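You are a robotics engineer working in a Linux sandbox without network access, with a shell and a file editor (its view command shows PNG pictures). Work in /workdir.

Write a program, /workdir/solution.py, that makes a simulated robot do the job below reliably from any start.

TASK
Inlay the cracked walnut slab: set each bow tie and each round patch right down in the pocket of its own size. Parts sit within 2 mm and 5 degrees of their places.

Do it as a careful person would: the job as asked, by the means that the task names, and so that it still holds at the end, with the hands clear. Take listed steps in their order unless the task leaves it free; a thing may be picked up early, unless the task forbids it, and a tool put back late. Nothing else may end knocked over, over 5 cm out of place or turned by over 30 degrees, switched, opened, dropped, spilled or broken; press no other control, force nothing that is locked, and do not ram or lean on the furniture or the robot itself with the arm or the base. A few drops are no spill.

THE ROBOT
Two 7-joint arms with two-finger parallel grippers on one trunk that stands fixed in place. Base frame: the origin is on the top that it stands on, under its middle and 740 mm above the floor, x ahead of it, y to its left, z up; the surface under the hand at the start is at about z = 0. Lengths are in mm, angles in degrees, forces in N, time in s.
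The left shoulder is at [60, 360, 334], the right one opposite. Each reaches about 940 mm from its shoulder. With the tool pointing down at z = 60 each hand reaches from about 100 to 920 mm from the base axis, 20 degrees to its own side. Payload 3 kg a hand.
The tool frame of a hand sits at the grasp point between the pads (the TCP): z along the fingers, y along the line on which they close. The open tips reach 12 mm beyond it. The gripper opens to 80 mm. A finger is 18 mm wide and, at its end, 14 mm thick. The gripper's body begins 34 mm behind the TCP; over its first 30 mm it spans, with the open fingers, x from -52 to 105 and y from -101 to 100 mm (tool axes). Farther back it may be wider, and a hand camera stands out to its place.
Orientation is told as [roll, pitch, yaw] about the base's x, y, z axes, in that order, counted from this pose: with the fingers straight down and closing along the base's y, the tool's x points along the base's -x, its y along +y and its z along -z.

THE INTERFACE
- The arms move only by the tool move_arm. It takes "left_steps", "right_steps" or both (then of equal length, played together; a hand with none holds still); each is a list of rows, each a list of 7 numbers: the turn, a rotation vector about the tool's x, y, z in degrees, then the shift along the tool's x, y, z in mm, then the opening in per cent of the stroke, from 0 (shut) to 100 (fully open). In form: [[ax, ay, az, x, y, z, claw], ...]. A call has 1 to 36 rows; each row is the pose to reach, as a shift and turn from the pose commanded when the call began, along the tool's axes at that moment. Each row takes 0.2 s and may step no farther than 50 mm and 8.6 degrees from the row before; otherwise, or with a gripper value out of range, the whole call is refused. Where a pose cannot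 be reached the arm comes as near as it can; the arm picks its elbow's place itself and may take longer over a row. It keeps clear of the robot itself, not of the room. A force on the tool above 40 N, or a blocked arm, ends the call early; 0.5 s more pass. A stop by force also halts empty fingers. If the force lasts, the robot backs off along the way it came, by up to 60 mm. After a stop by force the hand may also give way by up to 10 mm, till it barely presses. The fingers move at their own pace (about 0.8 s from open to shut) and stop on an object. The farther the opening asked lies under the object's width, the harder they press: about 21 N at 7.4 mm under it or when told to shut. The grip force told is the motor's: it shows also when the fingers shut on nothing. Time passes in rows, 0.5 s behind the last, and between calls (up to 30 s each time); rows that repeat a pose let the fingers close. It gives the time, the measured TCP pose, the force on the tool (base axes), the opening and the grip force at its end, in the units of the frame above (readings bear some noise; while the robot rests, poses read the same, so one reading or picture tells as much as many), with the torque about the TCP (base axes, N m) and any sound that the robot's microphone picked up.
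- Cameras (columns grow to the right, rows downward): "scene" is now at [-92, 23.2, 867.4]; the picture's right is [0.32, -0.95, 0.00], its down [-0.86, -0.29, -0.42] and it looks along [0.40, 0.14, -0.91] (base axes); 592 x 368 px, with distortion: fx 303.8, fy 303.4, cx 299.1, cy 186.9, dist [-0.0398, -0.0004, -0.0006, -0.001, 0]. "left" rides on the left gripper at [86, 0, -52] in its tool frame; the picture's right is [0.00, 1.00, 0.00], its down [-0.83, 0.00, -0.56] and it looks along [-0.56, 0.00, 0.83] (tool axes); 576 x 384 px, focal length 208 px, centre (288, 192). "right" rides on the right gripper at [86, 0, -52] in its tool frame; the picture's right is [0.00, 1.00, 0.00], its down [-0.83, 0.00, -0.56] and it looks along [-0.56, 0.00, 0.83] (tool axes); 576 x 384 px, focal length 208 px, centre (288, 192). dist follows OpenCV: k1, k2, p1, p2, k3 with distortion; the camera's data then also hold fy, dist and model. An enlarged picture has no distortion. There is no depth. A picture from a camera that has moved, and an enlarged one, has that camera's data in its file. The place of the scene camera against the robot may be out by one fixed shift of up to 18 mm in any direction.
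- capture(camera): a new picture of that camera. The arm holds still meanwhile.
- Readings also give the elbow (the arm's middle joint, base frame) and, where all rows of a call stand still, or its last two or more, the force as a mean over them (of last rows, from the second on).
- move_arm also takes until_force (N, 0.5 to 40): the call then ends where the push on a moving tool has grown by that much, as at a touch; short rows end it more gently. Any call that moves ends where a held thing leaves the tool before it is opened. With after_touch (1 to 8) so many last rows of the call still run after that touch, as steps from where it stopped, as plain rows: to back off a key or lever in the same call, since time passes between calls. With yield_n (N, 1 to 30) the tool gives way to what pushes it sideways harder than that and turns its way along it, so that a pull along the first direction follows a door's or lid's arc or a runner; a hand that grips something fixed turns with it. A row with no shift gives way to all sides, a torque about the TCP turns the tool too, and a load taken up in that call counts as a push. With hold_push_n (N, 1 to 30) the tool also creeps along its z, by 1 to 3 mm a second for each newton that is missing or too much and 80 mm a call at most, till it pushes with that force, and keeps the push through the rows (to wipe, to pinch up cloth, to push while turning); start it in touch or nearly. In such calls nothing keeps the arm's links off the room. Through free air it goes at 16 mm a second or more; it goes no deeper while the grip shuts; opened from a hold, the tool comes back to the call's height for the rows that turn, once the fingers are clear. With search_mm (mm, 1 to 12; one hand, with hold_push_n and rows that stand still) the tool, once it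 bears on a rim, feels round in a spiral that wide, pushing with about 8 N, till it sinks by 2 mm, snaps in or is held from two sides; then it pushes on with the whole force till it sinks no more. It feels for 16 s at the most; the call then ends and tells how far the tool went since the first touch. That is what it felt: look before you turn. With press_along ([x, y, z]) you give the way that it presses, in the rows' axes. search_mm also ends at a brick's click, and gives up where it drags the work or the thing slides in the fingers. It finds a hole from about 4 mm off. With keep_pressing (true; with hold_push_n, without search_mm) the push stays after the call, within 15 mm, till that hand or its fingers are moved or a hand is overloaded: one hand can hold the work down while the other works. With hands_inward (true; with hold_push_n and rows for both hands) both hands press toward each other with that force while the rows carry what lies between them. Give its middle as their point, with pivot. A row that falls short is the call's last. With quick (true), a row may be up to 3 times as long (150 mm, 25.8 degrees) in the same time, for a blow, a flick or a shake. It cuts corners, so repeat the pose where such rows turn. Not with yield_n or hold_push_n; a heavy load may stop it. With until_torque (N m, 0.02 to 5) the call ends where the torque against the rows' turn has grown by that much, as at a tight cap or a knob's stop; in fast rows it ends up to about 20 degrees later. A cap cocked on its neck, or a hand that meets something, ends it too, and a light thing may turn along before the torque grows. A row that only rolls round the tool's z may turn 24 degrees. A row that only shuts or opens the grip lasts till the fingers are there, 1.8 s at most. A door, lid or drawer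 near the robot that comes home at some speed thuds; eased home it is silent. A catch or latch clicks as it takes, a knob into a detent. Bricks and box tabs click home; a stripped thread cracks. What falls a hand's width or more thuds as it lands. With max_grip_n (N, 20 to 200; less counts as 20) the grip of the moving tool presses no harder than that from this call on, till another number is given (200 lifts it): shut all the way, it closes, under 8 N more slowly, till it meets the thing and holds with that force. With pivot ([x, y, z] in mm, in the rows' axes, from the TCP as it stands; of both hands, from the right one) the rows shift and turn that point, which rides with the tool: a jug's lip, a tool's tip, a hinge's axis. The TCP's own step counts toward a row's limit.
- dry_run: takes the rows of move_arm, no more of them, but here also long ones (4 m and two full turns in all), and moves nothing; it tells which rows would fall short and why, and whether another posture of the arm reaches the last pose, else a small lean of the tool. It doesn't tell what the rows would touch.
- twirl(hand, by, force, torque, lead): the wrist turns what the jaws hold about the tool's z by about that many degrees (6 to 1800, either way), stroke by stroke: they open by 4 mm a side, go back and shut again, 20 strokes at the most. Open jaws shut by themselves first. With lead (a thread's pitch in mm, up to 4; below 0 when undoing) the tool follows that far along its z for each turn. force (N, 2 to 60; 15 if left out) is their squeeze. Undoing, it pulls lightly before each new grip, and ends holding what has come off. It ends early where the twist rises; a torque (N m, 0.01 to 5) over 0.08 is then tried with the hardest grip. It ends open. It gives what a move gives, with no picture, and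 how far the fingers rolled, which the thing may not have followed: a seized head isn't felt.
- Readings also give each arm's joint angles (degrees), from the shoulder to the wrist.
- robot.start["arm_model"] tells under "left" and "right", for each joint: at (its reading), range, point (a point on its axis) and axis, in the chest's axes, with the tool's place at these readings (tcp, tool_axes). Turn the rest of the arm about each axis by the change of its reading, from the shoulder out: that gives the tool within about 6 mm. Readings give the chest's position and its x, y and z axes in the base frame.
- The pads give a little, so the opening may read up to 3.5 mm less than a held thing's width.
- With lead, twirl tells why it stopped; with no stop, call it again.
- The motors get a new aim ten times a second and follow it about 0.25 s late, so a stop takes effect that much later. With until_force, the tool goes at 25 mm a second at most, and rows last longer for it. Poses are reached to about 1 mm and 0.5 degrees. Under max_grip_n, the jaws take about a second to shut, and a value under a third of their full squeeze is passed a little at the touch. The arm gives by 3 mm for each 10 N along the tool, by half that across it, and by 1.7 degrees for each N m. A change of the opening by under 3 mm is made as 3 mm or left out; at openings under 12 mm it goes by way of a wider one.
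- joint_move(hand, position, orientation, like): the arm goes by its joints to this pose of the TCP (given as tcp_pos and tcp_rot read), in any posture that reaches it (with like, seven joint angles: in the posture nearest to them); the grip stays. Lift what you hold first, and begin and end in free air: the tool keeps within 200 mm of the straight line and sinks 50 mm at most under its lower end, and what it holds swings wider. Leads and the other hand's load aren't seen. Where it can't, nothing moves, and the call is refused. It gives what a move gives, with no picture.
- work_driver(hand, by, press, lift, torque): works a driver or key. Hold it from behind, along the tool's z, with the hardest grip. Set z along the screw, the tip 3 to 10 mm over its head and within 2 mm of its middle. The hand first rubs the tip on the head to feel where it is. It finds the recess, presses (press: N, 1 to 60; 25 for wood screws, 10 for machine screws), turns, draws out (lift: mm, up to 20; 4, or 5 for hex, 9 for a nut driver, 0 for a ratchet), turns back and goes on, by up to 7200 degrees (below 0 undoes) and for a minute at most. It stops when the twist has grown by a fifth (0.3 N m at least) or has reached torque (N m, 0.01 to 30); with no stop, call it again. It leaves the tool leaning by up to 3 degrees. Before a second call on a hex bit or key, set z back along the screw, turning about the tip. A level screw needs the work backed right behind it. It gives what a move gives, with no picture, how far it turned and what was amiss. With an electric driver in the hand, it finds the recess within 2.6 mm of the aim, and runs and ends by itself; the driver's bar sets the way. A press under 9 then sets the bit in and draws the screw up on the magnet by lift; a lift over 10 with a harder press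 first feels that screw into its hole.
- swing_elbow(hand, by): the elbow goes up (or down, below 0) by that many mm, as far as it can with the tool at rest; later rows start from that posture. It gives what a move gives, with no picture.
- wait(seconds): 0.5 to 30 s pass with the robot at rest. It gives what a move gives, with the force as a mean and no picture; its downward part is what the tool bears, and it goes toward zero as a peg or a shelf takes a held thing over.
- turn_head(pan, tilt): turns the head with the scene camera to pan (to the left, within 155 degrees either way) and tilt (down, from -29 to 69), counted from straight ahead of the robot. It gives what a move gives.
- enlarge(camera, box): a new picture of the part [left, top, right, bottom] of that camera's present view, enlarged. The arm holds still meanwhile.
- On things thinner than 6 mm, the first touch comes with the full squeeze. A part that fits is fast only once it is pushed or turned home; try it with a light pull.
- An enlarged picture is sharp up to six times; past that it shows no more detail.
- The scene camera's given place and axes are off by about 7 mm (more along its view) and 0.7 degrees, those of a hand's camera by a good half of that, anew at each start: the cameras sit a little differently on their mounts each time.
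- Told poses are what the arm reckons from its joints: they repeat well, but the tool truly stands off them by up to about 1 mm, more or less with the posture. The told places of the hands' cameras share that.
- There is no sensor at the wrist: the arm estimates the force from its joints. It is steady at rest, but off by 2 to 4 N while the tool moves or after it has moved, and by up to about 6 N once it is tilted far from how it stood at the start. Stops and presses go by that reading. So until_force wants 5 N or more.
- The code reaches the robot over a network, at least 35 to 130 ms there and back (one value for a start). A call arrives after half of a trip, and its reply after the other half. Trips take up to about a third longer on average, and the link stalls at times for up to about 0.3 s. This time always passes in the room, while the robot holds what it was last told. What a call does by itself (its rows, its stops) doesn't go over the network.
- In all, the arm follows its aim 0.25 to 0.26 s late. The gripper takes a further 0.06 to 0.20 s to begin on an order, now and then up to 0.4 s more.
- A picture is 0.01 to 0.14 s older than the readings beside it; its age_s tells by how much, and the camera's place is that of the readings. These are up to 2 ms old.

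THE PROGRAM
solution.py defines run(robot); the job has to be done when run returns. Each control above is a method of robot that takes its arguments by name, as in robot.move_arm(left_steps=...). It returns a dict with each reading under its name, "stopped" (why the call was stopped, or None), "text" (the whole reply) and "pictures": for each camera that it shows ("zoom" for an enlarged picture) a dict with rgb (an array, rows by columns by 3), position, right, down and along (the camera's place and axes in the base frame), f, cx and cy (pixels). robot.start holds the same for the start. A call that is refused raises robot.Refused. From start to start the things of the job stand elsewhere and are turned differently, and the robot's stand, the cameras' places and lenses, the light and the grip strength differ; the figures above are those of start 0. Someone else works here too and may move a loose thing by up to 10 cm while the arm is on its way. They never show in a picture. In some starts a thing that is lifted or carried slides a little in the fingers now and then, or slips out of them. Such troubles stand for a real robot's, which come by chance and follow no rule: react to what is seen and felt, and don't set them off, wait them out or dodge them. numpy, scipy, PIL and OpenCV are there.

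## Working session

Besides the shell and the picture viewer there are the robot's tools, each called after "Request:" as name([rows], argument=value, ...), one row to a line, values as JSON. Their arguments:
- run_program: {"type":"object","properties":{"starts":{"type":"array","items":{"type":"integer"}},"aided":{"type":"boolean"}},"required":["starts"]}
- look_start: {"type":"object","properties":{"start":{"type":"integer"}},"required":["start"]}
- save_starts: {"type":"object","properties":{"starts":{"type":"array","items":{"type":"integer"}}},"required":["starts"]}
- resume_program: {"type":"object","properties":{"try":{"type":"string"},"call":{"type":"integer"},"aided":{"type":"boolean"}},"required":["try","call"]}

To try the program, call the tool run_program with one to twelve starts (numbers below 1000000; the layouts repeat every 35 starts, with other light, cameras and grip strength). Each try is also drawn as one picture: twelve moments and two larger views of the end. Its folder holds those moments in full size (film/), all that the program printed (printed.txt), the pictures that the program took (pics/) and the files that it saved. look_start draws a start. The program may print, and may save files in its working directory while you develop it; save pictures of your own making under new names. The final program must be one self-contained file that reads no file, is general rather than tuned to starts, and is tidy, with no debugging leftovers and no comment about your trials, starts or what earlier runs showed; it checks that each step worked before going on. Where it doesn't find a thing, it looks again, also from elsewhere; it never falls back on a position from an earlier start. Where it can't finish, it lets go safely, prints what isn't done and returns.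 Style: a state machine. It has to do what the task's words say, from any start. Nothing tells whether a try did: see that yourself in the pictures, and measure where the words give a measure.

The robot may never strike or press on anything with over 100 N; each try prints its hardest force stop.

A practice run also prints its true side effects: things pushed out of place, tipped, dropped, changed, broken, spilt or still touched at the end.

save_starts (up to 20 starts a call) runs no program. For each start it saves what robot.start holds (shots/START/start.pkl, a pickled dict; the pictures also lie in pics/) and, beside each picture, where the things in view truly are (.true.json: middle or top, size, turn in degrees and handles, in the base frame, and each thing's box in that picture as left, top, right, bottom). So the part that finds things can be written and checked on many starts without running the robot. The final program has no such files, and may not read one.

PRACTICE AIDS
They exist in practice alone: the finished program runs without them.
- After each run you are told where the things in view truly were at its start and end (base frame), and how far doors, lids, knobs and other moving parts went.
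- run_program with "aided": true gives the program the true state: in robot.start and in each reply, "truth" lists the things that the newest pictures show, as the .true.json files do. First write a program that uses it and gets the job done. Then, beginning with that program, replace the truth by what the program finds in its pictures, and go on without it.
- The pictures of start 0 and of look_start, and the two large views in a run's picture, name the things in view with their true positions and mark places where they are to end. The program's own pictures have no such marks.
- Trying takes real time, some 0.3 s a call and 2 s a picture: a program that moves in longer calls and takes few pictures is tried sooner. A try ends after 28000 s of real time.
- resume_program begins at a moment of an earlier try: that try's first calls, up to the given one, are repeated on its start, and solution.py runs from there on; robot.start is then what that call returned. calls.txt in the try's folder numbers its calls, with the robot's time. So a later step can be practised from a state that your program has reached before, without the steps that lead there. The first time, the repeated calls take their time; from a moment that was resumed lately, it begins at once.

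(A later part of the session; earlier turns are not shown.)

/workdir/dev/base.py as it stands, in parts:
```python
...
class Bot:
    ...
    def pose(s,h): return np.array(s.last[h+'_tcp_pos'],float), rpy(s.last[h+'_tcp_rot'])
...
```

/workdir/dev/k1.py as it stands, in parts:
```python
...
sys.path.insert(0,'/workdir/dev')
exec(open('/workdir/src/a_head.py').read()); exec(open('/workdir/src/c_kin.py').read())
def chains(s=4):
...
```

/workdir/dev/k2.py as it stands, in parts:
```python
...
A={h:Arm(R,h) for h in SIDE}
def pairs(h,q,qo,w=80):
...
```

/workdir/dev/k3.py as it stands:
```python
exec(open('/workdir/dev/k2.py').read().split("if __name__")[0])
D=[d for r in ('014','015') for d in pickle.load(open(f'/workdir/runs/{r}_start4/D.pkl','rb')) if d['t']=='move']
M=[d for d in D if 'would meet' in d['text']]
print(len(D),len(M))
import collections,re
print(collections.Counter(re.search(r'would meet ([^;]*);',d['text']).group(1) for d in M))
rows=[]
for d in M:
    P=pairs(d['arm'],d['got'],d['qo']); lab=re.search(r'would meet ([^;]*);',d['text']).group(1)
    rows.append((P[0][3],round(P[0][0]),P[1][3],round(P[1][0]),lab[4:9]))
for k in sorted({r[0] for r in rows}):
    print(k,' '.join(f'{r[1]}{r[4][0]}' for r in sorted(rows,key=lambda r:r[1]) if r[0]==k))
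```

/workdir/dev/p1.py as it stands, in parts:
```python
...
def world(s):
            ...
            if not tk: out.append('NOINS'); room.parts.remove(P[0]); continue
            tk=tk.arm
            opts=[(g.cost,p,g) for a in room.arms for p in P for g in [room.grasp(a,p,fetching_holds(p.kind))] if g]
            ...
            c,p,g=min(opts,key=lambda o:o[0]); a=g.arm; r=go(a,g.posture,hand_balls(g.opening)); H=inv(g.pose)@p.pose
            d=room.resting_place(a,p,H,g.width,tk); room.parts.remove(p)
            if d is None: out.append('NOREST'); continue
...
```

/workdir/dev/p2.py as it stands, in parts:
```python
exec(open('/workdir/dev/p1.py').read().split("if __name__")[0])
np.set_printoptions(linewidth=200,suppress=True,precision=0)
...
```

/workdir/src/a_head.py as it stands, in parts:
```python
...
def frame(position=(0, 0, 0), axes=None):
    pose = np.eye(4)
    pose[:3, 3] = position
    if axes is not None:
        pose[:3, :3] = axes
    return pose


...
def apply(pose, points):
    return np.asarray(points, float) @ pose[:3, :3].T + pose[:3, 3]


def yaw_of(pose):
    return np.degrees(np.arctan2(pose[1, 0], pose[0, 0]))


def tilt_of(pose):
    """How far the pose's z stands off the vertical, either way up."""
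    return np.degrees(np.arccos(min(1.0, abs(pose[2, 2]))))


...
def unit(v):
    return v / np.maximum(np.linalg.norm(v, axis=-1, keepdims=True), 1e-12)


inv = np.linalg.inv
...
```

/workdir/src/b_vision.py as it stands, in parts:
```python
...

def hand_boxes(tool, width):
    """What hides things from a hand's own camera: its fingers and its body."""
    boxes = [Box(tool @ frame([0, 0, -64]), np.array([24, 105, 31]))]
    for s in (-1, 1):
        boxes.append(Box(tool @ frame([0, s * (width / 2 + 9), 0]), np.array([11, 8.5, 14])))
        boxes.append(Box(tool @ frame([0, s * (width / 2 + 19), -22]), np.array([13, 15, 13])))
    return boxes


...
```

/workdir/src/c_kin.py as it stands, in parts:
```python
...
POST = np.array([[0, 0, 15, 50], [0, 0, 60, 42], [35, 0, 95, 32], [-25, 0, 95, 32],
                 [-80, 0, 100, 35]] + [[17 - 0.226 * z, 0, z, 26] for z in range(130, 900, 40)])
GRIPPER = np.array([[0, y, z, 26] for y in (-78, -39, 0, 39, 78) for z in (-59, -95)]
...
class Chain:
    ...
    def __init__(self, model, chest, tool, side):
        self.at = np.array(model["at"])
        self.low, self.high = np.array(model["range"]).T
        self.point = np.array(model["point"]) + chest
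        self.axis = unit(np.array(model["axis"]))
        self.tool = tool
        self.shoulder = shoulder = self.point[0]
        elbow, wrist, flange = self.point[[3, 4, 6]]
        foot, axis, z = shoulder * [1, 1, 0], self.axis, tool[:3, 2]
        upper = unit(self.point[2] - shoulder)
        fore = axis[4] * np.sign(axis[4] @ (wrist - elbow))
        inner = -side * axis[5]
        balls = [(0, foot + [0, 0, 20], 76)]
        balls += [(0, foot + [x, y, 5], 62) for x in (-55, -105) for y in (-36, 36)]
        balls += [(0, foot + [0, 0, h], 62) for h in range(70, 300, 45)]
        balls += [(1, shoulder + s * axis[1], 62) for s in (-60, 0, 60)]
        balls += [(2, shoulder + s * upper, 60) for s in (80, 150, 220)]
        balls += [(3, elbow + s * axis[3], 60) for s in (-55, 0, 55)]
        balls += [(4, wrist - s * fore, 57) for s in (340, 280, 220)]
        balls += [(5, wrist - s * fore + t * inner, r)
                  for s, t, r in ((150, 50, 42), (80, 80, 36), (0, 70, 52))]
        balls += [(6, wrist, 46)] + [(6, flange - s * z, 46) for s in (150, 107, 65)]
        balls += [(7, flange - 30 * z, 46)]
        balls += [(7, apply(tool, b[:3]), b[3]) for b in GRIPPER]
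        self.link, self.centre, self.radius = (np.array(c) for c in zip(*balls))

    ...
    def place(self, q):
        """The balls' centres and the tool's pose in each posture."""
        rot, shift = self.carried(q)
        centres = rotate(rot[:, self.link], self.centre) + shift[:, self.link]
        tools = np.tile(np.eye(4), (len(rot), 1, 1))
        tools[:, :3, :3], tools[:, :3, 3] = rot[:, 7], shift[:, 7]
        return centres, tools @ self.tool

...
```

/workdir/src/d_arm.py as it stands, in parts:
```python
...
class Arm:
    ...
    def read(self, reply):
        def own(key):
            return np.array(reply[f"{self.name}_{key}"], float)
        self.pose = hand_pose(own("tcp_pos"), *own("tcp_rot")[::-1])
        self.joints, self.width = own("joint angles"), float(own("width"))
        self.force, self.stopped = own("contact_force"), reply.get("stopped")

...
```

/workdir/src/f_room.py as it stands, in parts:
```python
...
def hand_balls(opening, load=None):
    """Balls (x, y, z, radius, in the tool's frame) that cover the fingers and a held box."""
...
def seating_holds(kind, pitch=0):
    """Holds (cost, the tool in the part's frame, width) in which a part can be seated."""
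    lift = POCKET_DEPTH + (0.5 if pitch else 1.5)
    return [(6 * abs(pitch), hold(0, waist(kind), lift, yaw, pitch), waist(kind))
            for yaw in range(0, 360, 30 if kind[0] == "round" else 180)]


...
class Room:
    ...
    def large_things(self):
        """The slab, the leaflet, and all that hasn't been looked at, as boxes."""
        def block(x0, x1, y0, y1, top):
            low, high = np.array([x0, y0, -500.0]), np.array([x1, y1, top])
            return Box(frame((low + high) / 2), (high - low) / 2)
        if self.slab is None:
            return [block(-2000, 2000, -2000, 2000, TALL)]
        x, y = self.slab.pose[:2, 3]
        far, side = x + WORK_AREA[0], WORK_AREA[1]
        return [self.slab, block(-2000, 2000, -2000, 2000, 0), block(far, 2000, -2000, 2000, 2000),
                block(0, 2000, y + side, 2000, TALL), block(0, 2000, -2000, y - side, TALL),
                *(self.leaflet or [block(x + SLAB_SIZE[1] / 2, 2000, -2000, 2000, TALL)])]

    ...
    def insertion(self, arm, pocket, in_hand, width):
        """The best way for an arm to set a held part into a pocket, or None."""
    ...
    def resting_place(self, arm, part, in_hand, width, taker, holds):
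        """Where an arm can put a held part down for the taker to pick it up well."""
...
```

```bash
cd /workdir; cat >> dev/k3.py <<'E'
ch=A['right'].chain; mv=np.flatnonzero(ch.link>=3)
def feat(d):
    a=A[d['arm']]; o=A['left' if d['arm']=='right' else 'right']; c,T=a.chain.place(d['got']); fb=hand_balls(80)
    c=np.vstack([c[0][mv],apply(T[0],fb[:,:3])]); co=o.chain.place(d['qo'])[0][0]
    return c,a.chain.shoulder,o.chain.shoulder,co[o.chain.link==1],co[o.chain.link==2],'body' in d['text'].split('would meet')[1][:20]
rad=np.r_[ch.radius[mv],hand_balls(80)[:,3]]; lk=np.r_[ch.link[mv],np.full(18,8)]
grp=np.r_[np.arange(len(mv)),np.full(18,len(mv))]
F=[feat(d) for d in M]
def seg(c,a,b):
    t=np.clip((c-a)@(b-a)/((b-a)@(b-a)),0,1); return np.linalg.norm(c-a-t[:,None]*(b-a),axis=1)
def gaps(x,f):
    c,so,oo,h,u,body=f; R,Z,Hl,Hr,Ur,Pr=x[:6]; r=rad+x[6:][grp]; ax=unit(h[2]-h[0])
    col=np.minimum(seg(c,oo*[1,1,0],oo*[1,1,0]+[0,0,Z]),np.where(lk>=5,seg(c,so*[1,1,0],so*[1,1,0]+[0,0,Z]),999))-R-r
    post=(np.linalg.norm(c[:,None]-POST[:,:3],axis=-1)-POST[:,3]).min(1)-Pr-r
    sh=seg(c,oo-ax*Hl,oo+ax*Hl)-Hr-r; up=seg(c,oo,u[-1])-Ur-r
    return np.array([col,post,sh,up])
x0=np.r_[104,334,60,85,80,0,np.zeros(len(mv)+1)]
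def res(x):
    o=[]
    for f in F:
        g=gaps(x,f).min(1); b,a=g[:2].min(),g[2:].min()
        o+=[(b if f[-1] else a)-1.5,min((a if f[-1] else b),0)]
    return np.r_[o,(x-x0)[6:]/8]
x=least_squares(res,x0,loss='soft_l1',f_scale=2).x
np.set_printoptions(suppress=True,linewidth=150)
print(x[:6].round(1)); 
loc=apply(inv(ch.tool),ch.centre[mv])
for i in range(len(mv)): print(ch.link[mv][i],loc[i].round() if ch.link[mv][i]==7 else '',ch.radius[mv][i],x[6+i].round(1))
print('fingers',x[-1])
r=res(x)[:2*len(F)]; print(np.percentile(r[::2],[0,2,10,25,50,75,90,98,100]).round(1),np.percentile(r[1::2],[0,2,10]).round(1))
for f,e in zip(F,r[::2]):
    if abs(e)>7: g=gaps(x,f); i,j=np.unravel_index(g.argmin(),g.shape); print(round(e),f[-1],['col','post','sh','up'][i],lk[j],j,f[0][j].round())
E
python3 dev/k3.py | tail -n +15
```

```text
8-s0 40r 40r 41r 43r 43r 43r
[ 94.4 330.3  67.3  84.6  80.   -7.6]
3  60.0 10.4
3  60.0 -0.0
3  60.0 17.9
4  57.0 -19.1
4  57.0 -0.0
4  57.0 0.0
5  42.0 0.0
5  36.0 13.8
5  52.0 -1.6
6  46.0 0.0
6  46.0 -11.3
6  46.0 -3.4
6  46.0 -15.4
7 [   0.    0. -130.] 46.0 -0.0
7 [  0. -78. -59.] 26.0 1.4
7 [  0. -78. -95.] 26.0 7.8
7 [  0. -39. -59.] 26.0 0.0
7 [  0. -39. -95.] 26.0 0.0
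7 [  0.   0. -59.] 26.0 -0.0
7 [  0.   0. -95.] 26.0 -0.0
7 [  0.  39. -59.] 26.0 -0.0
7 [  0.  39. -95.] 26.0 0.0
7 [  0.  78. -59.] 26.0 5.6
7 [  0.  78. -95.] 26.0 -26.0
7 [ 90.   0. -60.] 22.0 -10.4
7 [ 55.   0. -80.] 14.0 0.0
7 [-38.   0. -60.] 20.0 6.8
fingers 8.408206930493376
[-29.7 -18.9  -6.   -1.5   0.6   4.5  11.6  28.8  43.1] [-29.3 -22.2  -6.3]
13 True col 7 24 [ 118. -255.  150.]
-25 False sh 7 15 [183. 283. 306.]
-30 False col 8 28 [128. 333. 214.]
-22 True post 8 27 [ 26.  -7. 100.]
14 False sh 5 8 [ 204. -216.  392.]
-12 True col 7 26 [ 106. -259.  196.]
9 True post 7 24 [  4. -30. 150.]
11 True sh 5 8 [ 80. 159. 298.]
41 True col 5 7 [ 187. -224.  351.]
-17 True post 8 27 [ 38.   1. 112.]
-10 True col 7 24 [137. 300. 183.]
-8 False sh 5 7 [ 147. -197.  339.]
43 False col 7 24 [  75. -274.  207.]
42 False col 7 24 [  85. -280.  208.]
38 False col 7 24 [  77. -275.  207.]
14 False col 7 24 [ 144. -343.  171.]
9 False col 7 24 [ 167. -325.  210.]
8 False sh 5 8 [ 165. -182.  342.]
20 False col 7 24 [  21. -266.  206.]
12 True col 7 24 [ 123. -259.  155.]
12 True col 7 24 [ 134. -266.  156.]
11 True col 7 24 [ 122. -258.  156.]
17 True sh 5 8 [160. 202. 282.]
7 True col 7 15 [190. 316. 187.]
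9 True col 7 14 [184. 315. 152.]
29 False col 7 24 [  90. -276.  190.]
25 False col 7 24 [ 101. -284.  190.]
29 False col 7 24 [  99. -283.  190.]
18 True sh 6 10 [ 134. -181.  325.]
-7 True col 7 24 [ 145. -413.  186.]
20 True col 7 24 [145. 266. 135.]
20 True col 7 24 [144. 264. 135.]
20 True col 7 24 [128. 253. 136.]
-9 True col 7 24 [ 130. -290.  234.]
-14 True col 7 24 [ 120. -288.  233.]
-17 True col 7 24 [ 112. -285.  234.]
11 True col 7 24 [ 115. -255.  150.]
10 True col 7 24 [  99. -249.  150.]
10 True col 7 24 [  93. -247.  150.]
15 True col 7 24 [  97. -243.  135.]
18 True col 7 24 [  80. -236.  135.]
16 True col 7 24 [  83. -239.  136.]
-17 True col 7 14 [124. 276. 207.]
-18 True col 7 14 [123. 275. 207.]
-16 True col 7 15 [131. 271. 242.]
-20 True col 7 15 [ 151. -298.  241.]
-19 True col 7 15 [ 148. -294.  241.]
13 True sh 5 8 [156. 194. 279.]
14 True sh 5 8 [162. 196. 278.]
```

```bash
cd /workdir; cat > dev/k4.py <<'E'
exec(open('/workdir/dev/k2.py').read().split("if __name__")[0])
np.set_printoptions(suppress=True,linewidth=170)
DD=[d for r in ('014','015') for d in pickle.load(open(f'/workdir/runs/{r}_start4/D.pkl','rb'))]
M=[d for d in DD if d['t']=='move' and 'would meet' in d['text']]
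ch=A['right'].chain; mv=np.flatnonzero(ch.link>=3)
def feat(d,q):
    a=A[d['arm']]; o=A['left' if d['arm']=='right' else 'right']; c,T=a.chain.place(q); fb=hand_balls(80)
    own=c[0][a.chain.link==1]; c=np.vstack([c[0][mv],apply(T[0],fb[:,:3])]); co=o.chain.place(d['qo'])[0][0]; h=co[o.chain.link==1]
    return c,a.chain.shoulder,o.chain.shoulder,unit(h[2]-h[0]),unit(own[2]-own[0]),T[0]
rad=np.r_[ch.radius[mv],hand_balls(80)[:,3]]; lk=np.r_[ch.link[mv],np.full(18,8)]
F=[feat(d,d['got']) for d in M]
# list hand-related boundaries: nearest ball to the base axis
if __name__=='__main__':
  out=[]
  for d,f in zip(M,F):
    P=pairs(d['arm'],d['got'],d['qo'])
    if P[0][3][0] in '78' and 'post' not in P[0][3]:
        b=f[2] if P[0][3][2]=='o' else f[1]; T=f[5]; p=P[0][1]; loc=apply(inv(T),p).round()
        rel=p-b*[1,1,0]; dirn=inv(T)[:3,:3]@unit(-rel*[1,1,0])
        out.append((tuple(np.abs(loc) if P[0][3][0]=='8' else loc),round(p[2]),round(np.hypot(*rel[:2])),round(np.degrees(np.arctan2(rel[1]*np.sign(b[1]),rel[0]))),dirn.round(1).tolist(),P[1][3],round(P[1][0])))
  for o in sorted(out): print([int(v) for v in o[0]],*o[1:])
E
python3 dev/k4.py
```

```text
[-38, 0, -60] 141 117 19 [-1.0, 0.1, 0.2] 8-s0 65
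[-38, 0, -60] 142 116 23 [-1.0, -0.1, 0.2] 8-s0 61
[-38, 0, -60] 142 117 23 [-1.0, -0.1, 0.2] 8-s0 61
[-38, 0, -60] 142 125 -79 [-0.9, -0.3, 0.3] 5-post 46
[-38, 0, -60] 143 123 -72 [-1.0, -0.1, 0.3] 5-post 51
[-38, 0, -60] 196 111 -65 [-0.8, -0.2, 0.5] 8-o0 41
[-38, 0, -60] 197 102 2 [-0.9, -0.4, 0.3] 5-o1 24
[0, -78, -95] 220 116 3 [0.8, -0.6, 0.0] 6-o1 31
[0, -78, -59] 152 130 -26 [0.9, -0.5, 0.1] 8-s0 59
[0, -78, -59] 152 131 -22 [0.8, -0.6, 0.1] 8-s0 62
[0, -78, -59] 152 132 -20 [0.7, -0.7, 0.2] 8-s0 63
[0, -78, -59] 159 129 -91 [0.8, -0.5, 0.3] 5-post 52
[0, -78, -59] 159 129 -86 [0.8, -0.5, 0.3] 8-o0 55
[0, -78, -59] 161 130 -50 [0.3, -0.7, 0.6] 8-s0 46
[0, -78, -59] 161 131 -46 [0.3, -0.7, 0.6] 8-s0 50
[0, -78, -59] 162 131 -44 [0.3, -0.7, 0.6] 8-s0 48
[0, -78, -59] 180 122 -36 [0.3, -0.8, 0.5] 8-o0 43
[0, -78, -59] 199 121 -53 [0.9, -0.3, 0.2] 8-o0 43
[0, -78, -59] 206 104 -38 [-0.7, -0.7, 0.1] 7-o1 30
[0, -78, -59] 206 105 -41 [-0.7, -0.7, 0.1] 7-o1 32
[0, -78, -59] 207 106 -53 [-0.6, -0.8, 0.2] 7-o1 25
[0, -78, -59] 207 106 -53 [-0.6, -0.7, 0.2] 7-o1 25
[0, -78, -59] 207 106 -43 [-0.8, -0.6, 0.1] 5-o1 26
[0, -78, -59] 207 107 -48 [-0.7, -0.7, 0.2] 7-o1 23
[0, -78, -59] 218 118 -13 [0.2, -0.8, 0.5] 5-o1 33
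[0, -78, -59] 275 127 -32 [-0.1, -0.9, 0.5] 7-o0 41
[0, 78, -95] 169 127 -53 [0.2, 1.0, -0.0] 6-o1 45
[0, 78, -95] 170 127 -53 [0.0, 1.0, -0.0] 6-o1 43
[0, 78, -95] 170 127 -47 [-0.0, 1.0, -0.0] 6-o1 47
[0, 78, -95] 170 132 -51 [0.6, 0.8, -0.0] 5-o1 45
[0, 78, -95] 280 136 -79 [-0.7, 0.7, -0.0] 6-o1 35
[0, 78, -59] 131 126 8 [0.9, 0.3, 0.2] 8-s0 46
[0, 78, -59] 149 127 -46 [-0.1, 1.0, -0.0] 6-o1 54
[0, 78, -59] 149 128 -52 [0.2, 1.0, -0.0] 6-o1 56
[0, 78, -59] 149 128 -50 [0.0, 1.0, -0.0] 6-o1 57
[0, 78, -59] 153 134 -52 [0.7, 0.7, 0.2] 8-o0 64
[0, 78, -59] 153 134 -51 [0.8, 0.6, 0.2] 8-o0 61
[0, 78, -59] 163 132 -47 [0.5, 0.7, 0.5] 5-o1 47
[0, 78, -59] 164 131 -47 [0.5, 0.7, 0.5] 5-o1 45
[0, 78, -59] 169 121 -97 [0.4, 0.8, 0.5] 8-o0 45
[0, 78, -59] 170 122 -89 [0.2, 0.9, 0.4] 8-o0 48
[0, 78, -59] 170 123 -91 [0.2, 0.9, 0.5] 8-o0 49
[0, 78, -59] 277 114 -27 [-0.5, 0.5, 0.7] 8-o0 12
[9, 40, 12] 97 102 -8 [-0.7, -0.1, 0.7] 7-o0 55
[9, 40, 12] 116 104 -33 [-0.7, 0.1, 0.7] 7-o0 50
[9, 40, 12] 116 105 -38 [-0.7, 0.2, 0.7] 7-o0 49
[9, 40, 12] 117 104 -32 [-0.7, 0.2, 0.7] 7-o0 49
[9, 54, 12] 121 105 -76 [-0.3, -0.6, 0.7] 5-o1 50
[9, 54, 12] 129 104 -21 [-0.4, -0.8, 0.4] 7-s0 47
[9, 54, 12] 129 104 -16 [-0.5, -0.7, 0.5] 7-s0 54
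[9, 54, 12] 130 104 -13 [-0.5, -0.6, 0.6] 7-s0 57
[9, 54, 12] 131 105 -48 [0.6, -0.5, 0.6] 6-o1 46
[9, 54, 12] 146 101 10 [0.5, -0.5, 0.7] 7-s0 57
[9, 54, 12] 146 101 12 [0.4, -0.6, 0.7] 7-s0 56
[9, 54, 12] 146 102 3 [0.6, -0.5, 0.7] 7-s0 61
[90, 0, -60] 135 123 -73 [1.0, 0.0, -0.0] 5-post 43
[90, 0, -60] 135 127 -49 [0.8, -0.6, -0.0] 6-o1 52
[90, 0, -60] 135 127 -48 [0.7, -0.7, 0.0] 6-o1 49
[90, 0, -60] 136 127 -57 [0.9, -0.5, 0.0] 5-post 50
[90, 0, -60] 150 117 -71 [1.0, -0.0, -0.0] 5-post 58
[90, 0, -60] 150 118 -74 [1.0, -0.2, -0.0] 5-post 60
[90, 0, -60] 150 118 -62 [1.0, 0.2, 0.0] 6-o1 63
[90, 0, -60] 150 120 -61 [0.9, 0.5, -0.0] 6-o1 37
[90, 0, -60] 152 119 -56 [1.0, 0.2, 0.0] 5-o1 38
[90, 0, -60] 153 114 13 [1.0, 0.2, 0.2] 8-s0 103
[90, 0, -60] 153 114 18 [0.9, 0.4, 0.2] 8-s0 98
[90, 0, -60] 154 114 10 [1.0, 0.2, 0.2] 8-s0 104
[90, 0, -60] 155 119 -58 [0.7, 0.7, 0.1] 5-post 36
[90, 0, -60] 156 108 59 [0.4, 0.9, 0.1] 8-s0 46
[90, 0, -60] 156 110 63 [0.3, 0.9, 0.1] 8-s0 41
[90, 0, -60] 156 119 -59 [0.8, 0.6, 0.2] 5-post 41
[90, 0, -60] 156 119 -52 [0.6, 0.8, 0.1] 5-post 43
[90, 0, -60] 165 82 -11 [0.9, 0.1, 0.5] 5-o1 18
[90, 0, -60] 165 84 -19 [0.9, 0.2, 0.5] 5-o1 29
[90, 0, -60] 165 84 -15 [0.8, 0.2, 0.5] 5-o1 19
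[90, 0, -60] 171 85 -11 [0.5, 0.9, 0.2] 6-o1 40
[90, 0, -60] 171 102 -46 [0.5, 0.7, 0.4] 5-o1 33
[90, 0, -60] 171 106 -45 [0.5, 0.8, 0.4] 5-o1 34
[90, 0, -60] 171 107 -51 [0.5, 0.8, 0.4] 5-o1 30
[90, 0, -60] 172 84 -24 [0.8, 0.3, 0.5] 5-o1 27
[90, 0, -60] 172 85 -20 [0.8, 0.4, 0.4] 5-o1 25
[90, 0, -60] 172 85 -19 [0.8, 0.4, 0.4] 5-o1 24
[90, 0, -60] 183 98 -38 [0.5, -0.7, 0.5] 8-o0 43
[90, 0, -60] 184 109 -43 [1.0, 0.1, 0.0] 6-o1 33
[90, 0, -60] 190 86 -63 [1.0, -0.1, 0.0] 4-post 33
[90, 0, -60] 190 86 -62 [1.0, -0.2, 0.0] 4-post 35
[90, 0, -60] 190 89 -70 [0.9, -0.4, 0.0] 4-post 39
[90, 0, -60] 206 102 -113 [0.3, -0.9, 0.2] 8-o0 44
[90, 0, -60] 207 87 -79 [0.7, -0.5, 0.5] 5-post 62
[90, 0, -60] 207 88 -80 [0.7, -0.5, 0.5] 5-post 53
[90, 0, -60] 207 117 -115 [0.2, -1.0, 0.2] 8-o0 44
[90, 0, -60] 208 83 -73 [0.8, -0.4, 0.4] 5-post 61
[90, 0, -60] 210 113 -18 [0.8, 0.5, 0.3] 5-o1 38
[90, 0, -60] 210 120 -15 [0.8, 0.6, 0.2] 5-o1 37
[90, 0, -60] 218 107 -97 [0.4, 0.6, 0.7] 5-s1 26
[90, 0, -60] 233 94 -50 [0.7, -0.0, 0.7] 5-o1 42
[90, 0, -60] 234 91 -55 [0.7, -0.2, 0.7] 5-o1 41
[90, 0, -60] 234 99 -45 [0.7, 0.2, 0.7] 8-o0 42
```

```bash
cd /workdir; cat > dev/k5.py <<'E'
exec(open('/workdir/dev/k4.py').read().split("# list hand")[0])
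grp=np.r_[np.arange(len(mv)),np.full(18,len(mv))]
def seg(c,a,b):
    t=np.clip((c-a)@(b-a)/((b-a)@(b-a)),0,1); return np.linalg.norm(c-a-t[:,None]*(b-a),axis=1)
def drum(c,b,R,Z):
    o=np.c_[np.linalg.norm(c[:,:2]-b[:2],axis=1)-R,c[:,2]-Z]; return np.linalg.norm(np.maximum(o,0),axis=1)+np.minimum(o.max(1),0)
NM=['drum','post','sh','col','sdrum','ssh','scol']
def gaps(x,f):
    c,so,oo,ax,sax,T=f; R,Z,Hl,Hr,Cr,Pr,Sr=x[:7]; r=rad+x[7:][grp]; m=np.where(lk>=5,0,999)
    post=(np.linalg.norm(c[:,None]-POST[:,:3],axis=-1)-POST[:,3]).min(1)-Pr+np.where(lk==8,25,0)
    return np.array([drum(c,oo,R,Z),post,seg(c,oo-ax*Hl,oo+ax*Hl)-Hr,seg(c,oo*[1,1,0],oo)-Cr,drum(c,so,R,Z)+m,seg(c,so-sax*Hl,so+sax*Hl)-Sr+m,seg(c,so*[1,1,0],so)-Cr+m])-r
x0=np.r_[104,147,60,85,70,0,85,np.zeros(len(mv)+1)]
J=[d for d in DD if d['t']=='joint']; FJ=[feat(d,d['q']) for d in J]
def res(x):
    o=[gaps(x,f).min()-1.5 for f in F]
    j=[min(g,0) if d['ok'] else max(g,0) for d,f in zip(J,FJ) for g in [gaps(x,f).min()]]
    return np.r_[o,j,(x-x0)[7:]/6]
x=least_squares(res,x0,loss='soft_l1',f_scale=2).x
print(x[:7].round(1)); 
loc=apply(inv(ch.tool),ch.centre[mv])
print([(int(ch.link[mv][i]),int(ch.radius[mv][i]),round(x[7+i])) for i in range(len(mv))],x[-1])
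r=res(x)[:len(F)]; print(np.percentile(r,[0,2,10,25,50,75,90,98,100]).round(1))
for f,e in list(zip(F,r))+list(zip(FJ,res(x)[len(F):])):
    if abs(e)>7: g=gaps(x,f); i,j=np.unravel_index(g.argmin(),g.shape); print(round(e),NM[i],lk[j],j,f[0][j].round(),[(NM[k],int(lk[g[k].argmin()]),round(g[k].min())) for k in np.argsort(g.min(1))[1:3]])
E
python3 dev/k5.py
```

```text
[109.7 151.8  78.4  70.5  75.3   4.9  67.8]
[(3, 60, -2), (3, 60, 0), (3, 60, 5), (4, 57, -19), (4, 57, 0), (4, 57, 0), (5, 42, 0), (5, 36, 2), (5, 52, 4), (6, 46, 0), (6, 46, -7), (6, 46, 0), (6, 46, 0), (7, 46, 0), (7, 26, -6), (7, 26, -8), (7, 26, -6), (7, 26, -1), (7, 26, -2), (7, 26, 0), (7, 26, -2), (7, 26, 0), (7, 26, -7), (7, 26, -11), (7, 22, -14), (7, 14, 0), (7, 20, -8)] -6.72263873767401
[-15.1  -6.2  -3.1  -1.4   0.1   1.2   3.4   7.2  13.1]
-15 ssh 5 7 [ 141. -450.  413.] [('scol', 5, 32), ('sdrum', 8, 39)]
13 sh 5 8 [ 204. -216.  392.] [('col', 5, 80), ('post', 3, 93)]
7 sh 5 8 [ 162. -179.  342.] [('col', 7, 29), ('drum', 7, 51)]
7 sh 5 8 [171. 239. 353.] [('col', 5, 34), ('drum', 8, 35)]
8 drum 7 24 [145. 266. 135.] [('sh', 6, 37), ('col', 7, 44)]
8 drum 7 24 [144. 264. 135.] [('sh', 6, 39), ('col', 7, 44)]
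8 drum 7 24 [128. 253. 136.] [('post', 5, 41), ('col', 7, 44)]
```

```bash
cd /workdir
grep -n -B12 "no grip on it" runs/013_start4/log.txt | cut -c1-400; cat dev/mont.py; python3 dev/mont.py runs/013_start4 "[46,47,48,49]"
```

```text
496-== APPROACH ('tie', 60)
497-#364 t494.9 joint l  [315.2, -171.0, 74.9] [4.8, -0.4, -159.0] F [0.7, 1.1, -1.1] w 0.0 q [60, 29, 4, 122, -3, 24, -93] 
498-#365 t496.6 joint l  [234.8, -210.8, 66.3] [6.8, -7.1, -126.4] F [-1.3, 0.2, -2.1] w 0.0 q [68, 31, 5, 123, -2, 16, -52] 
499-#366 t498.4 joint l  [148.2, -236.2, 59.1] [0.2, -15.0, -92.7] F [-0.6, 0.2, -2.9] w 0.0 q [75, 32, 6, 125, -1, 8, -12] 
500-#367 t499.9 move_ l  [148.1, -236.3, 59.3] [0.2, -15.0, -92.8] F [-0.4, 0.5, -3.2] w 30.0 q [75, 32, 6, 125, -1, 8, -12] 
501-#368 enlarge left pic46
502-  fit fit_part [ 145.5 -248.    11. ] 87.2 seen 1.0 agree 0.93 scale 1.007
503-== PICK ('tie', 60)
504-#369 t501.3 move_ l {'until_force': 10} [145.9, -241.5, 44.2] [-0.3, -15.0, -92.6] F [0.3, 1.4, -2.5] w 30.0 q [75, 35, 6, 123, -1, 8, -12] 
505-#370 t502.3 move_ l {'until_force': 10} [145.9, -243.1, 36.9] [-0.3, -14.9, -92.6] F [-0.4, 1.1, -1.6] w 30.0 q [75, 36, 6, 122, -1, 7, -12] ["left hand out of reach, approached as far as the arm can: row 1 (row 1: the arm would meet the robot's body; s"]
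506-#371 t503.3 move_ l  [145.9, -243.2, 37.1] [-0.3, -14.9, -92.6] F [-0.3, 1.1, -1.7] w 30.0 q [75, 36, 6, 122, -1, 7, -12] 
507-#372 t504.1 move_ l  [145.9, -236.8, 59.8] [0.2, -15.0, -92.8] F [-0.6, -0.3, -2.5] w 30.0 q [75, 32, 6, 125, -1, 8, -12] 
508:60 mm bow tie: no grip on it
import pickle,cv2,numpy as np,sys
def mont(ims,out='/workdir/tmp/a.png',n=3,rgb=True):
    ims=[cv2.resize(i,(576,384)) if i.shape[:2]!=(384,576) else i for i in ims]
    n=min(n,len(ims))
    while len(ims)%n: ims.append(ims[0]*0)
    M=np.vstack([np.hstack(ims[i:i+n]) for i in range(0,len(ims),n)])
    cv2.imwrite(out,M[:,:,::-1] if rgb else M)
if __name__=='__main__':
    P=pickle.load(open(sys.argv[1]+'/pics.pkl','rb'))
    idx=eval(sys.argv[2]) if len(sys.argv)>2 else range(len(P))
    print([(i,P[i]['tag'],round(P[i]['f'])) for i in idx])
    mont([P[i]['rgb'] for i in idx])
[(46, '#368', 596), (47, '#437', 713), (48, '#442', 694), (49, '#444', 694)]
```

View /workdir/tmp/a.png

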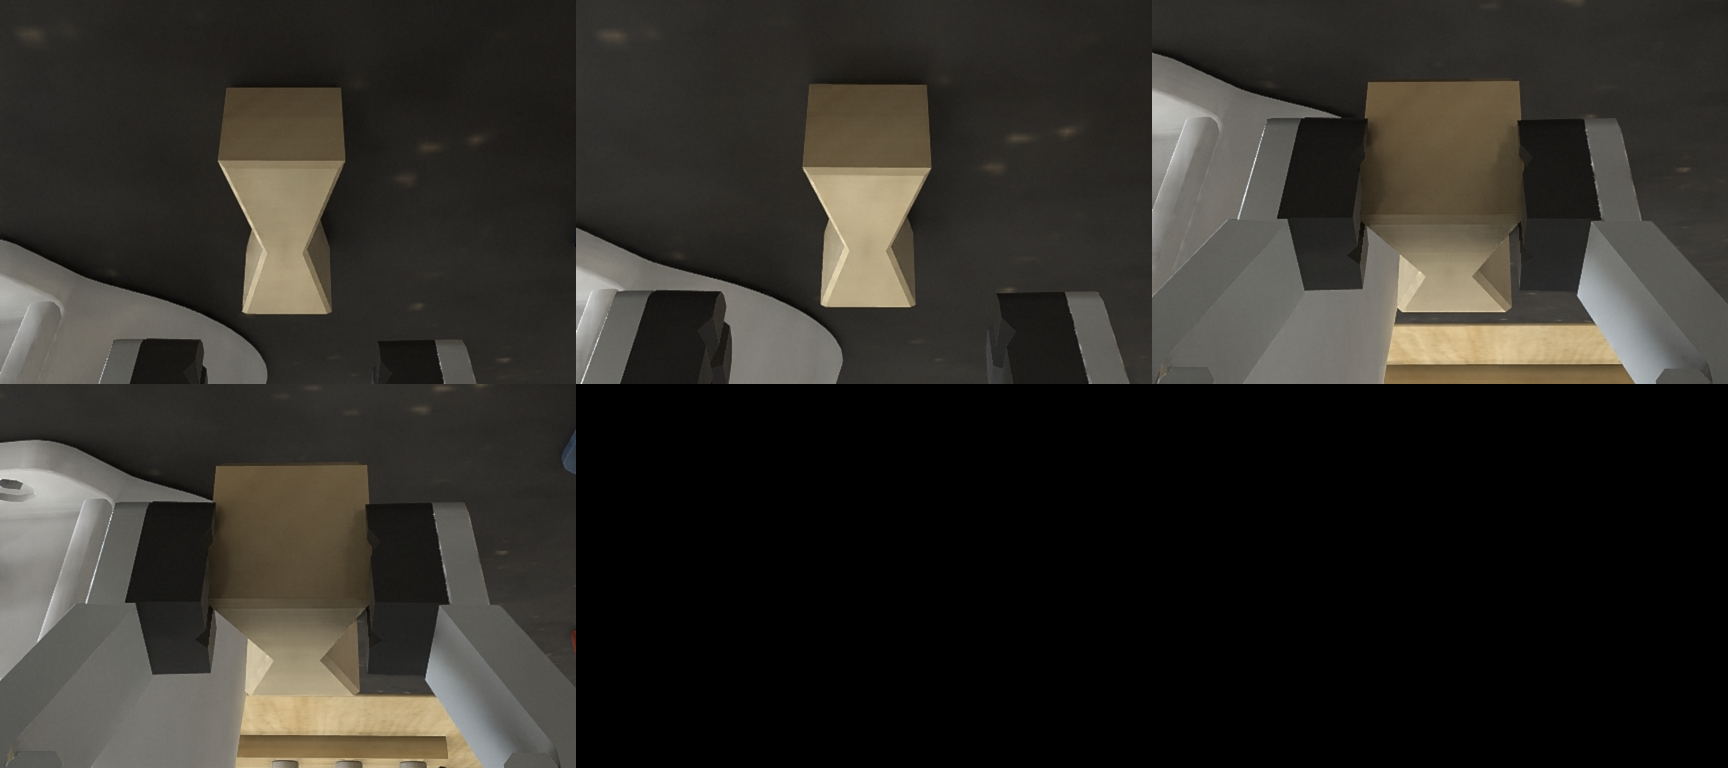

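```bash
cd /workdir; python3 - <<'E'
import re
def sub(f,a,b,n=1):
    s=open(f).read(); assert a in s,(f,a); open(f,'w').write(s.replace(a,b,n))
sub('src/c_kin.py','''        balls = [(0, foot + [0, 0, 20], 76)]
        balls += [(0, foot + [x, y, 5], 62) for x in (-55, -105) for y in (-36, 36)]
        balls += [(0, foot + [0, 0, h], 62) for h in range(70, 300, 45)]
        balls += [(1, shoulder + s * axis[1], 62) for s in (-60, 0, 60)]
''','''        self.base = Drum(frame(foot), np.array([102, 102, 145]))
        balls = [(0, foot + [0, 0, h], 73) for h in range(160, 300, 40)]
        balls += [(1, shoulder + s * axis[1], 76) for s in (-78, -39, 0, 39, 78)]
''')
sub('src/c_kin.py','''[[17 - 0.226 * z, 0, z, 26] for z''','''[[17 - 0.226 * z, 0, z, 32] for z''')
sub('src/b_vision.py','''def hand_boxes(tool''','''class Drum(Box):
    """An upright cylinder."""

    def distance(self, points):
        x, y, z = np.moveaxis(apply(inv(self.pose), points), -1, 0)
        return super().distance(apply(self.pose, np.stack([np.hypot(x, y), 0 * y, z], -1)))


def hand_boxes(tool''')
sub('src/f_room.py','''        return [self.slab, block(-2000, 2000, -2000, 2000, 0), block(far, 2000, -2000, 2000, 2000),
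''','''        return [self.slab, *(arm.chain.base for arm in self.arms),
                block(-2000, 2000, -2000, 2000, 0), block(far, 2000, -2000, 2000, 2000),
''')
sub('dev/p1.py',"d=room.resting_place(a,p,H,g.width,tk)","d=room.resting_place(a,p,H,g.width,tk,seating_holds(p.kind,TP))")
sub('dev/p1.py',"tk=tk.arm","TP=round(tilt_of(tk.pose)); tk=tk.arm; TP=TP if TP==0 or room.insertion(tk,pk,inv(seating_holds(pk.kind,TP)[0][1]),w) else -TP")
sub('dev/p1.py',"    park={a","    if os.environ.get('Q1'):\n        for a in room.arms:\n            q1=float(os.environ['Q1']); a.parked=np.array([q1,-3,-32-q1,116,0,70,0.])\n    park={a")
sub('dev/p1.py',"import pickle,","import os,pickle,")
E
export OMP_NUM_THREADS=1; (python3 dev/p1.py "range(0,18)" > tmp/pa.txt 2>&1 &  python3 dev/p1.py "range(18,35)" > tmp/pb.txt 2>&1; wait); cat tmp/pa.txt tmp/pb.txt
```

```text
0 13  [l115 t15 w60 462,475 29/23 r] lt0:44+143/21 11s
1 12  - lt0:104+143/21 rt0:169+2/12 8s
2 13  rt0:108+140/12 rt0:39+141/11 rt0:1+168/12 rt15:128+172/22 11s
3 13  [r118 t0 w32 108,46 44/11 l] [l53 t0 w60 393,139 45/22 l] [r178 t45 w23 91,-489 56/23 l] rt0:49+140/11 rt0:31+168/11 rt15:108+172/22 14s
4 13  [r91 t30 w17 218,293 56/22 r] [l122 t15 w23 147,-246 41/11 l] lt0:132+1/12 13s
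5 11  - lt0:36+143/31 - 7s
6 13  lt0:139+56/11 lt0:97+143/21 [l137 t31 w30 150,-254 49/12 r] 10s
7 13  [r107 t30 w17 201,283 56/32 r] NOGRASP('tie', 60)[array([ 175., -274.])] 13s
8 12  [l86 t0 w23 555,152 50/21 l] NOGRASP('tie', 60)[array([ 190., -357.])] - rt0:1+142/12 rt0:2+144/12 8s
9 12  - [r65 t15 w12 480,-438 12/24 l] rt0:8+142/11 11s
10 12  [l55 t0 w60 151,-30 28/11 r] lt0:35+143/11 rt0:134+2/22 - 7s
11 13  [r104 t15 w17 80,77 54/22 l] [r141 t22 w16 543,-466 14/13 l] [r148 t45 w23 157,-470 35/13 l] rt0:22+140/11 rt0:0+164/12 rt15:92+172/12 17s
12 11  - [l98 t45 w14 453,483 57/23 r] lt0:26+143/31 - 10s
13 13  rt0:150+140/13 rt0:34+141/11 rt0:9+168/11 rt15:145+173/11 8s
14 13  [l189 t46 w17 223,378 89/12 r] [r71 t15 w16 563,-228 34/12 r] [l142 t9 w14 195,-270 36/23 r] lt0:102+141/12 14s
15 13  [r163 t45 w23 84,-491 53/14 l] rt0:41+141/11 rt0:1+168/12 rt15:144+173/11 9s
16 11  - [l76 t9 w16 465,-143 6/11 r] lt0:102+143/21 - 6s
17 12  - lt0:25+142/21 rt0:145+2/22 8s
18 13  [r196 t47 w14 99,-503 18/12 l] rt0:39+141/11 rt0:101+168/12 rt15:184+172/13 12s
19 13  [l97 t45 w17 186,470 46/13 r] [l68 t15 w14 137,-192 57/12 r] [l69 t30 w14 405,455 31/44 r] lt0:123+2/22 lt15:126+127/21 20s
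20 11  [r77 t15 w16 552,-345 78/22 l] - - rt0:1+142/21 lt0:151+72/22 9s
21 12  NOGRASP('tie', 84)[array([164., 267.])] [l130 t45 w16 246,371 32/11 l] [l112 t15 w60 201,-277 86/22 r] lt0:93+141/22 [l194 t34 w30 120,-246 157/22 r] - 17s
22 13  [r135 t16 w17 254,380 33/33 r] rt0:163+3/12 [l105 t15 w60 465,370 85/12 r] [r79 t0 w48 526,-188 23/21 l] lt0:96+141/21 17s
23 13  [r183 t45 w23 132,-474 35/22 l] rt0:48+141/11 rt0:15+168/11 [r128 t17 w20 67,215 114/11 l] 15s
24 13  lt0:187+50/22 [r72 t15 w16 558,-56 5/21 r] [l42 t15 w14 474,483 37/32 r] lt0:94+143/21 rt0:155+2/11 9s
25 13  [r92 t0 w32 177,245 37/11 r] NOGRASP('tie', 60)[array([ 172., -284.])] rt0:132+4/21 11s
26 12  [l210 t45 w32 204,388 338/1X r] lt0:93+141/21 - 18s
27 11  - lt0:39+143/11 - 6s
28 12  - rt0:1+142/11 lt0:145+72/12 7s
29 13  [r112 t15 w32 115,19 13/12 l] NOGRASP('tie', 60)[array([ 117., -492.])] rt0:39+141/11 rt0:1+164/12 rt15:118+173/11 10s
30 13  [l104 t31 w17 111,5 2/22 l] [l39 t0 w60 407,147 33/21 l] [r174 t15 w23 159,-501 40/33 l] rt0:7+141/11 rt0:16+168/11 [r126 t17 w20 177,277 108/11 l] 19s
31 13  [l110 t45 w17 214,398 72/12 r] lt0:96+140/21 lt15:155+4/11 11s
32 11  - - rt0:22+143/11 rt15:102+79/11 6s
33 12  - lt0:94+142/21 rt0:173+2/12 7s
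34 13  [r60 t15 w17 123,21 13/11 l] [r151 t45 w23 90,-497 58/14 l] rt0:100+141/11 rt0:10+160/13 rt15:143+172/12 14s
```

```bash
cd /workdir; export OMP_NUM_THREADS=1; for q in -90 -60 0 30; do echo Q1 $q; (Q1=$q python3 dev/p1.py "[7,8,21]" > tmp/pa.txt 2>&1 &  Q1=$q python3 dev/p1.py "[25,26,29]" > tmp/pb.txt 2>&1; wait); cat tmp/pa.txt tmp/pb.txt; done; python3 - <<'E'
exec(open('/workdir/dev/p1.py').read().split("if __name__")[0])
for s in (7,8,21,25,26,29):
    room,_=world(s); print(s,room.slab.pose[:2,3],[(p.kind[1],*p.pose[:2,3].round().tolist(),round(yaw_of(p.pose))) for p in room.parts if min(np.linalg.norm(p.pose[:2,3]-a.chain.shoulder[:2]) for a in room.arms)<260])
E
```

```text
Q1 -90
7 13  [r83 t0 w32 201,283 48/21 r] NOGRASP('tie', 60)[array([ 175., -274.])] 11s
8 12  [l86 t0 w23 555,152 50/31 l] NOGRASP('tie', 60)[array([ 190., -357.])] - rt0:1+142/12 9s
21 12  NOGRASP('tie', 84)[array([164., 267.])] [l130 t45 w16 246,371 32/21 l] [l74 t15 w60 201,-277 86/12 r] lt0:93+141/22 [l194 t34 w30 120,-246 157/22 r] - 19s
25 13  [r86 t0 w32 177,245 51/11 r] NOGRASP('tie', 60)[array([ 172., -284.])] rt0:132+4/21 11s
26 12  [l210 t45 w32 204,388 61/12 r] lt0:93+141/21 rt0:136+0/21 - 15s
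29 13  [r112 t15 w32 115,19 13/12 l] NOGRASP('tie', 60)[array([ 117., -492.])] rt0:39+141/11 rt0:1+164/12 rt15:118+173/11 10s
Q1 -60
7 13  [r107 t30 w17 201,283 16/22 r] NOGRASP('tie', 60)[array([ 175., -274.])] 15s
8 12  [l86 t0 w23 555,152 50/31 l] NOGRASP('tie', 60)[array([ 190., -357.])] - rt0:1+142/12 rt0:18+144/12 8s
21 12  NOGRASP('tie', 84)[array([164., 267.])] [l130 t45 w16 246,371 32/21 l] [l102 t15 w60 201,-277 86/22 r] lt0:93+141/22 [l194 t34 w30 120,-246 157/22 r] - 19s
25 13  [r86 t0 w32 177,245 37/11 r] NOGRASP('tie', 60)[array([ 172., -284.])] rt0:132+4/11 11s
26 12  [l210 t45 w32 204,388 61/12 r] rt0:136+2/12 lt0:93+141/21 lt0:125+1/33 - 15s
29 13  [r112 t15 w32 115,19 13/12 l] NOGRASP('tie', 60)[array([ 117., -492.])] rt0:39+141/11 rt0:1+164/12 rt15:118+173/11 10s
Q1 0
7 13  [r83 t0 w32 201,283 37/21 r] NOGRASP('tie', 60)[array([ 175., -274.])] 10s
8 12  [l86 t0 w23 555,152 50/21 l] NOGRASP('tie', 60)[array([ 190., -357.])] - rt0:1+142/12 8s
21 12  NOGRASP('tie', 84)[array([164., 267.])] [l130 t45 w16 246,371 32/21 l] [l82 t15 w60 201,-277 86/12 r] lt0:93+141/22 [l194 t34 w30 120,-246 157/22 r] - 18s
25 13  [r86 t0 w32 177,245 37/11 r] NOGRASP('tie', 60)[array([ 172., -284.])] 11s
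26 12  [l210 t45 w32 204,388 338/1X r] lt0:93+141/21 - 17s
29 13  [r112 t15 w32 115,19 13/12 l] NOGRASP('tie', 60)[array([ 117., -492.])] rt0:39+141/11 rt0:1+164/12 lt15:226+25/23 10s
Q1 30
7 13  [r83 t0 w32 201,283 48/21 r] NOGRASP('tie', 60)[array([ 175., -274.])] 11s
8 12  [l86 t0 w23 555,152 50/21 l] NOGRASP('tie', 60)[array([ 190., -357.])] - rt0:1+142/12 8s
21 12  NOGRASP('tie', 84)[array([164., 267.])] [l130 t45 w16 246,371 32/21 l] [l68 t15 w60 201,-277 86/12 r] lt0:93+141/22 [l194 t34 w30 120,-246 157/22 r] - 18s
25 13  [r86 t0 w32 177,245 51/11 r] NOGRASP('tie', 60)[array([ 172., -284.])] 11s
26 12  [l210 t45 w32 204,388 61/12 r] lt0:93+141/21 - 13s
29 13  [r112 t15 w32 115,19 13/12 l] NOGRASP('tie', 60)[array([ 117., -492.])] rt0:39+141/11 rt0:1+164/12 lt15:226+18/23 10s
7 [360. -40.] [(84, 201.0, 283.0, -81), (60, 175.0, -274.0, -54), (30, 281.0, -445.0, -36), (20, 254.0, 291.0, -71)]
8 [ 360. -140.] [(84, 169.0, 135.0, -96), (60, 190.0, -357.0, -80), (35, 227.0, 223.0, -78)]
21 [360.  60.] [(96, 310.0, -289.0, -82), (84, 164.0, 267.0, -108), (72, 246.0, 371.0, -114), (60, 201.0, -277.0, -95), (30, 120.0, -246.0, 68)]
25 [360. -40.] [(84, 177.0, 245.0, -65), (72, 246.0, 290.0, -76), (60, 172.0, -284.0, -85), (35, 294.0, 376.0, -103), (30, 252.0, -374.0, -35)]
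26 [360.  60.] [(84, 204.0, 388.0, -96), (60, 210.0, -243.0, -107), (48, 280.0, 382.0, -79), (35, 284.0, 477.0, -83), (30, 249.0, -334.0, -38)]
29 [ 310. -190.] [(35, 154.0, 167.0, 123), (20, 136.0, 224.0, 83), (60, 117.0, -492.0, 21), (30, 173.0, -552.0, -27)]
```

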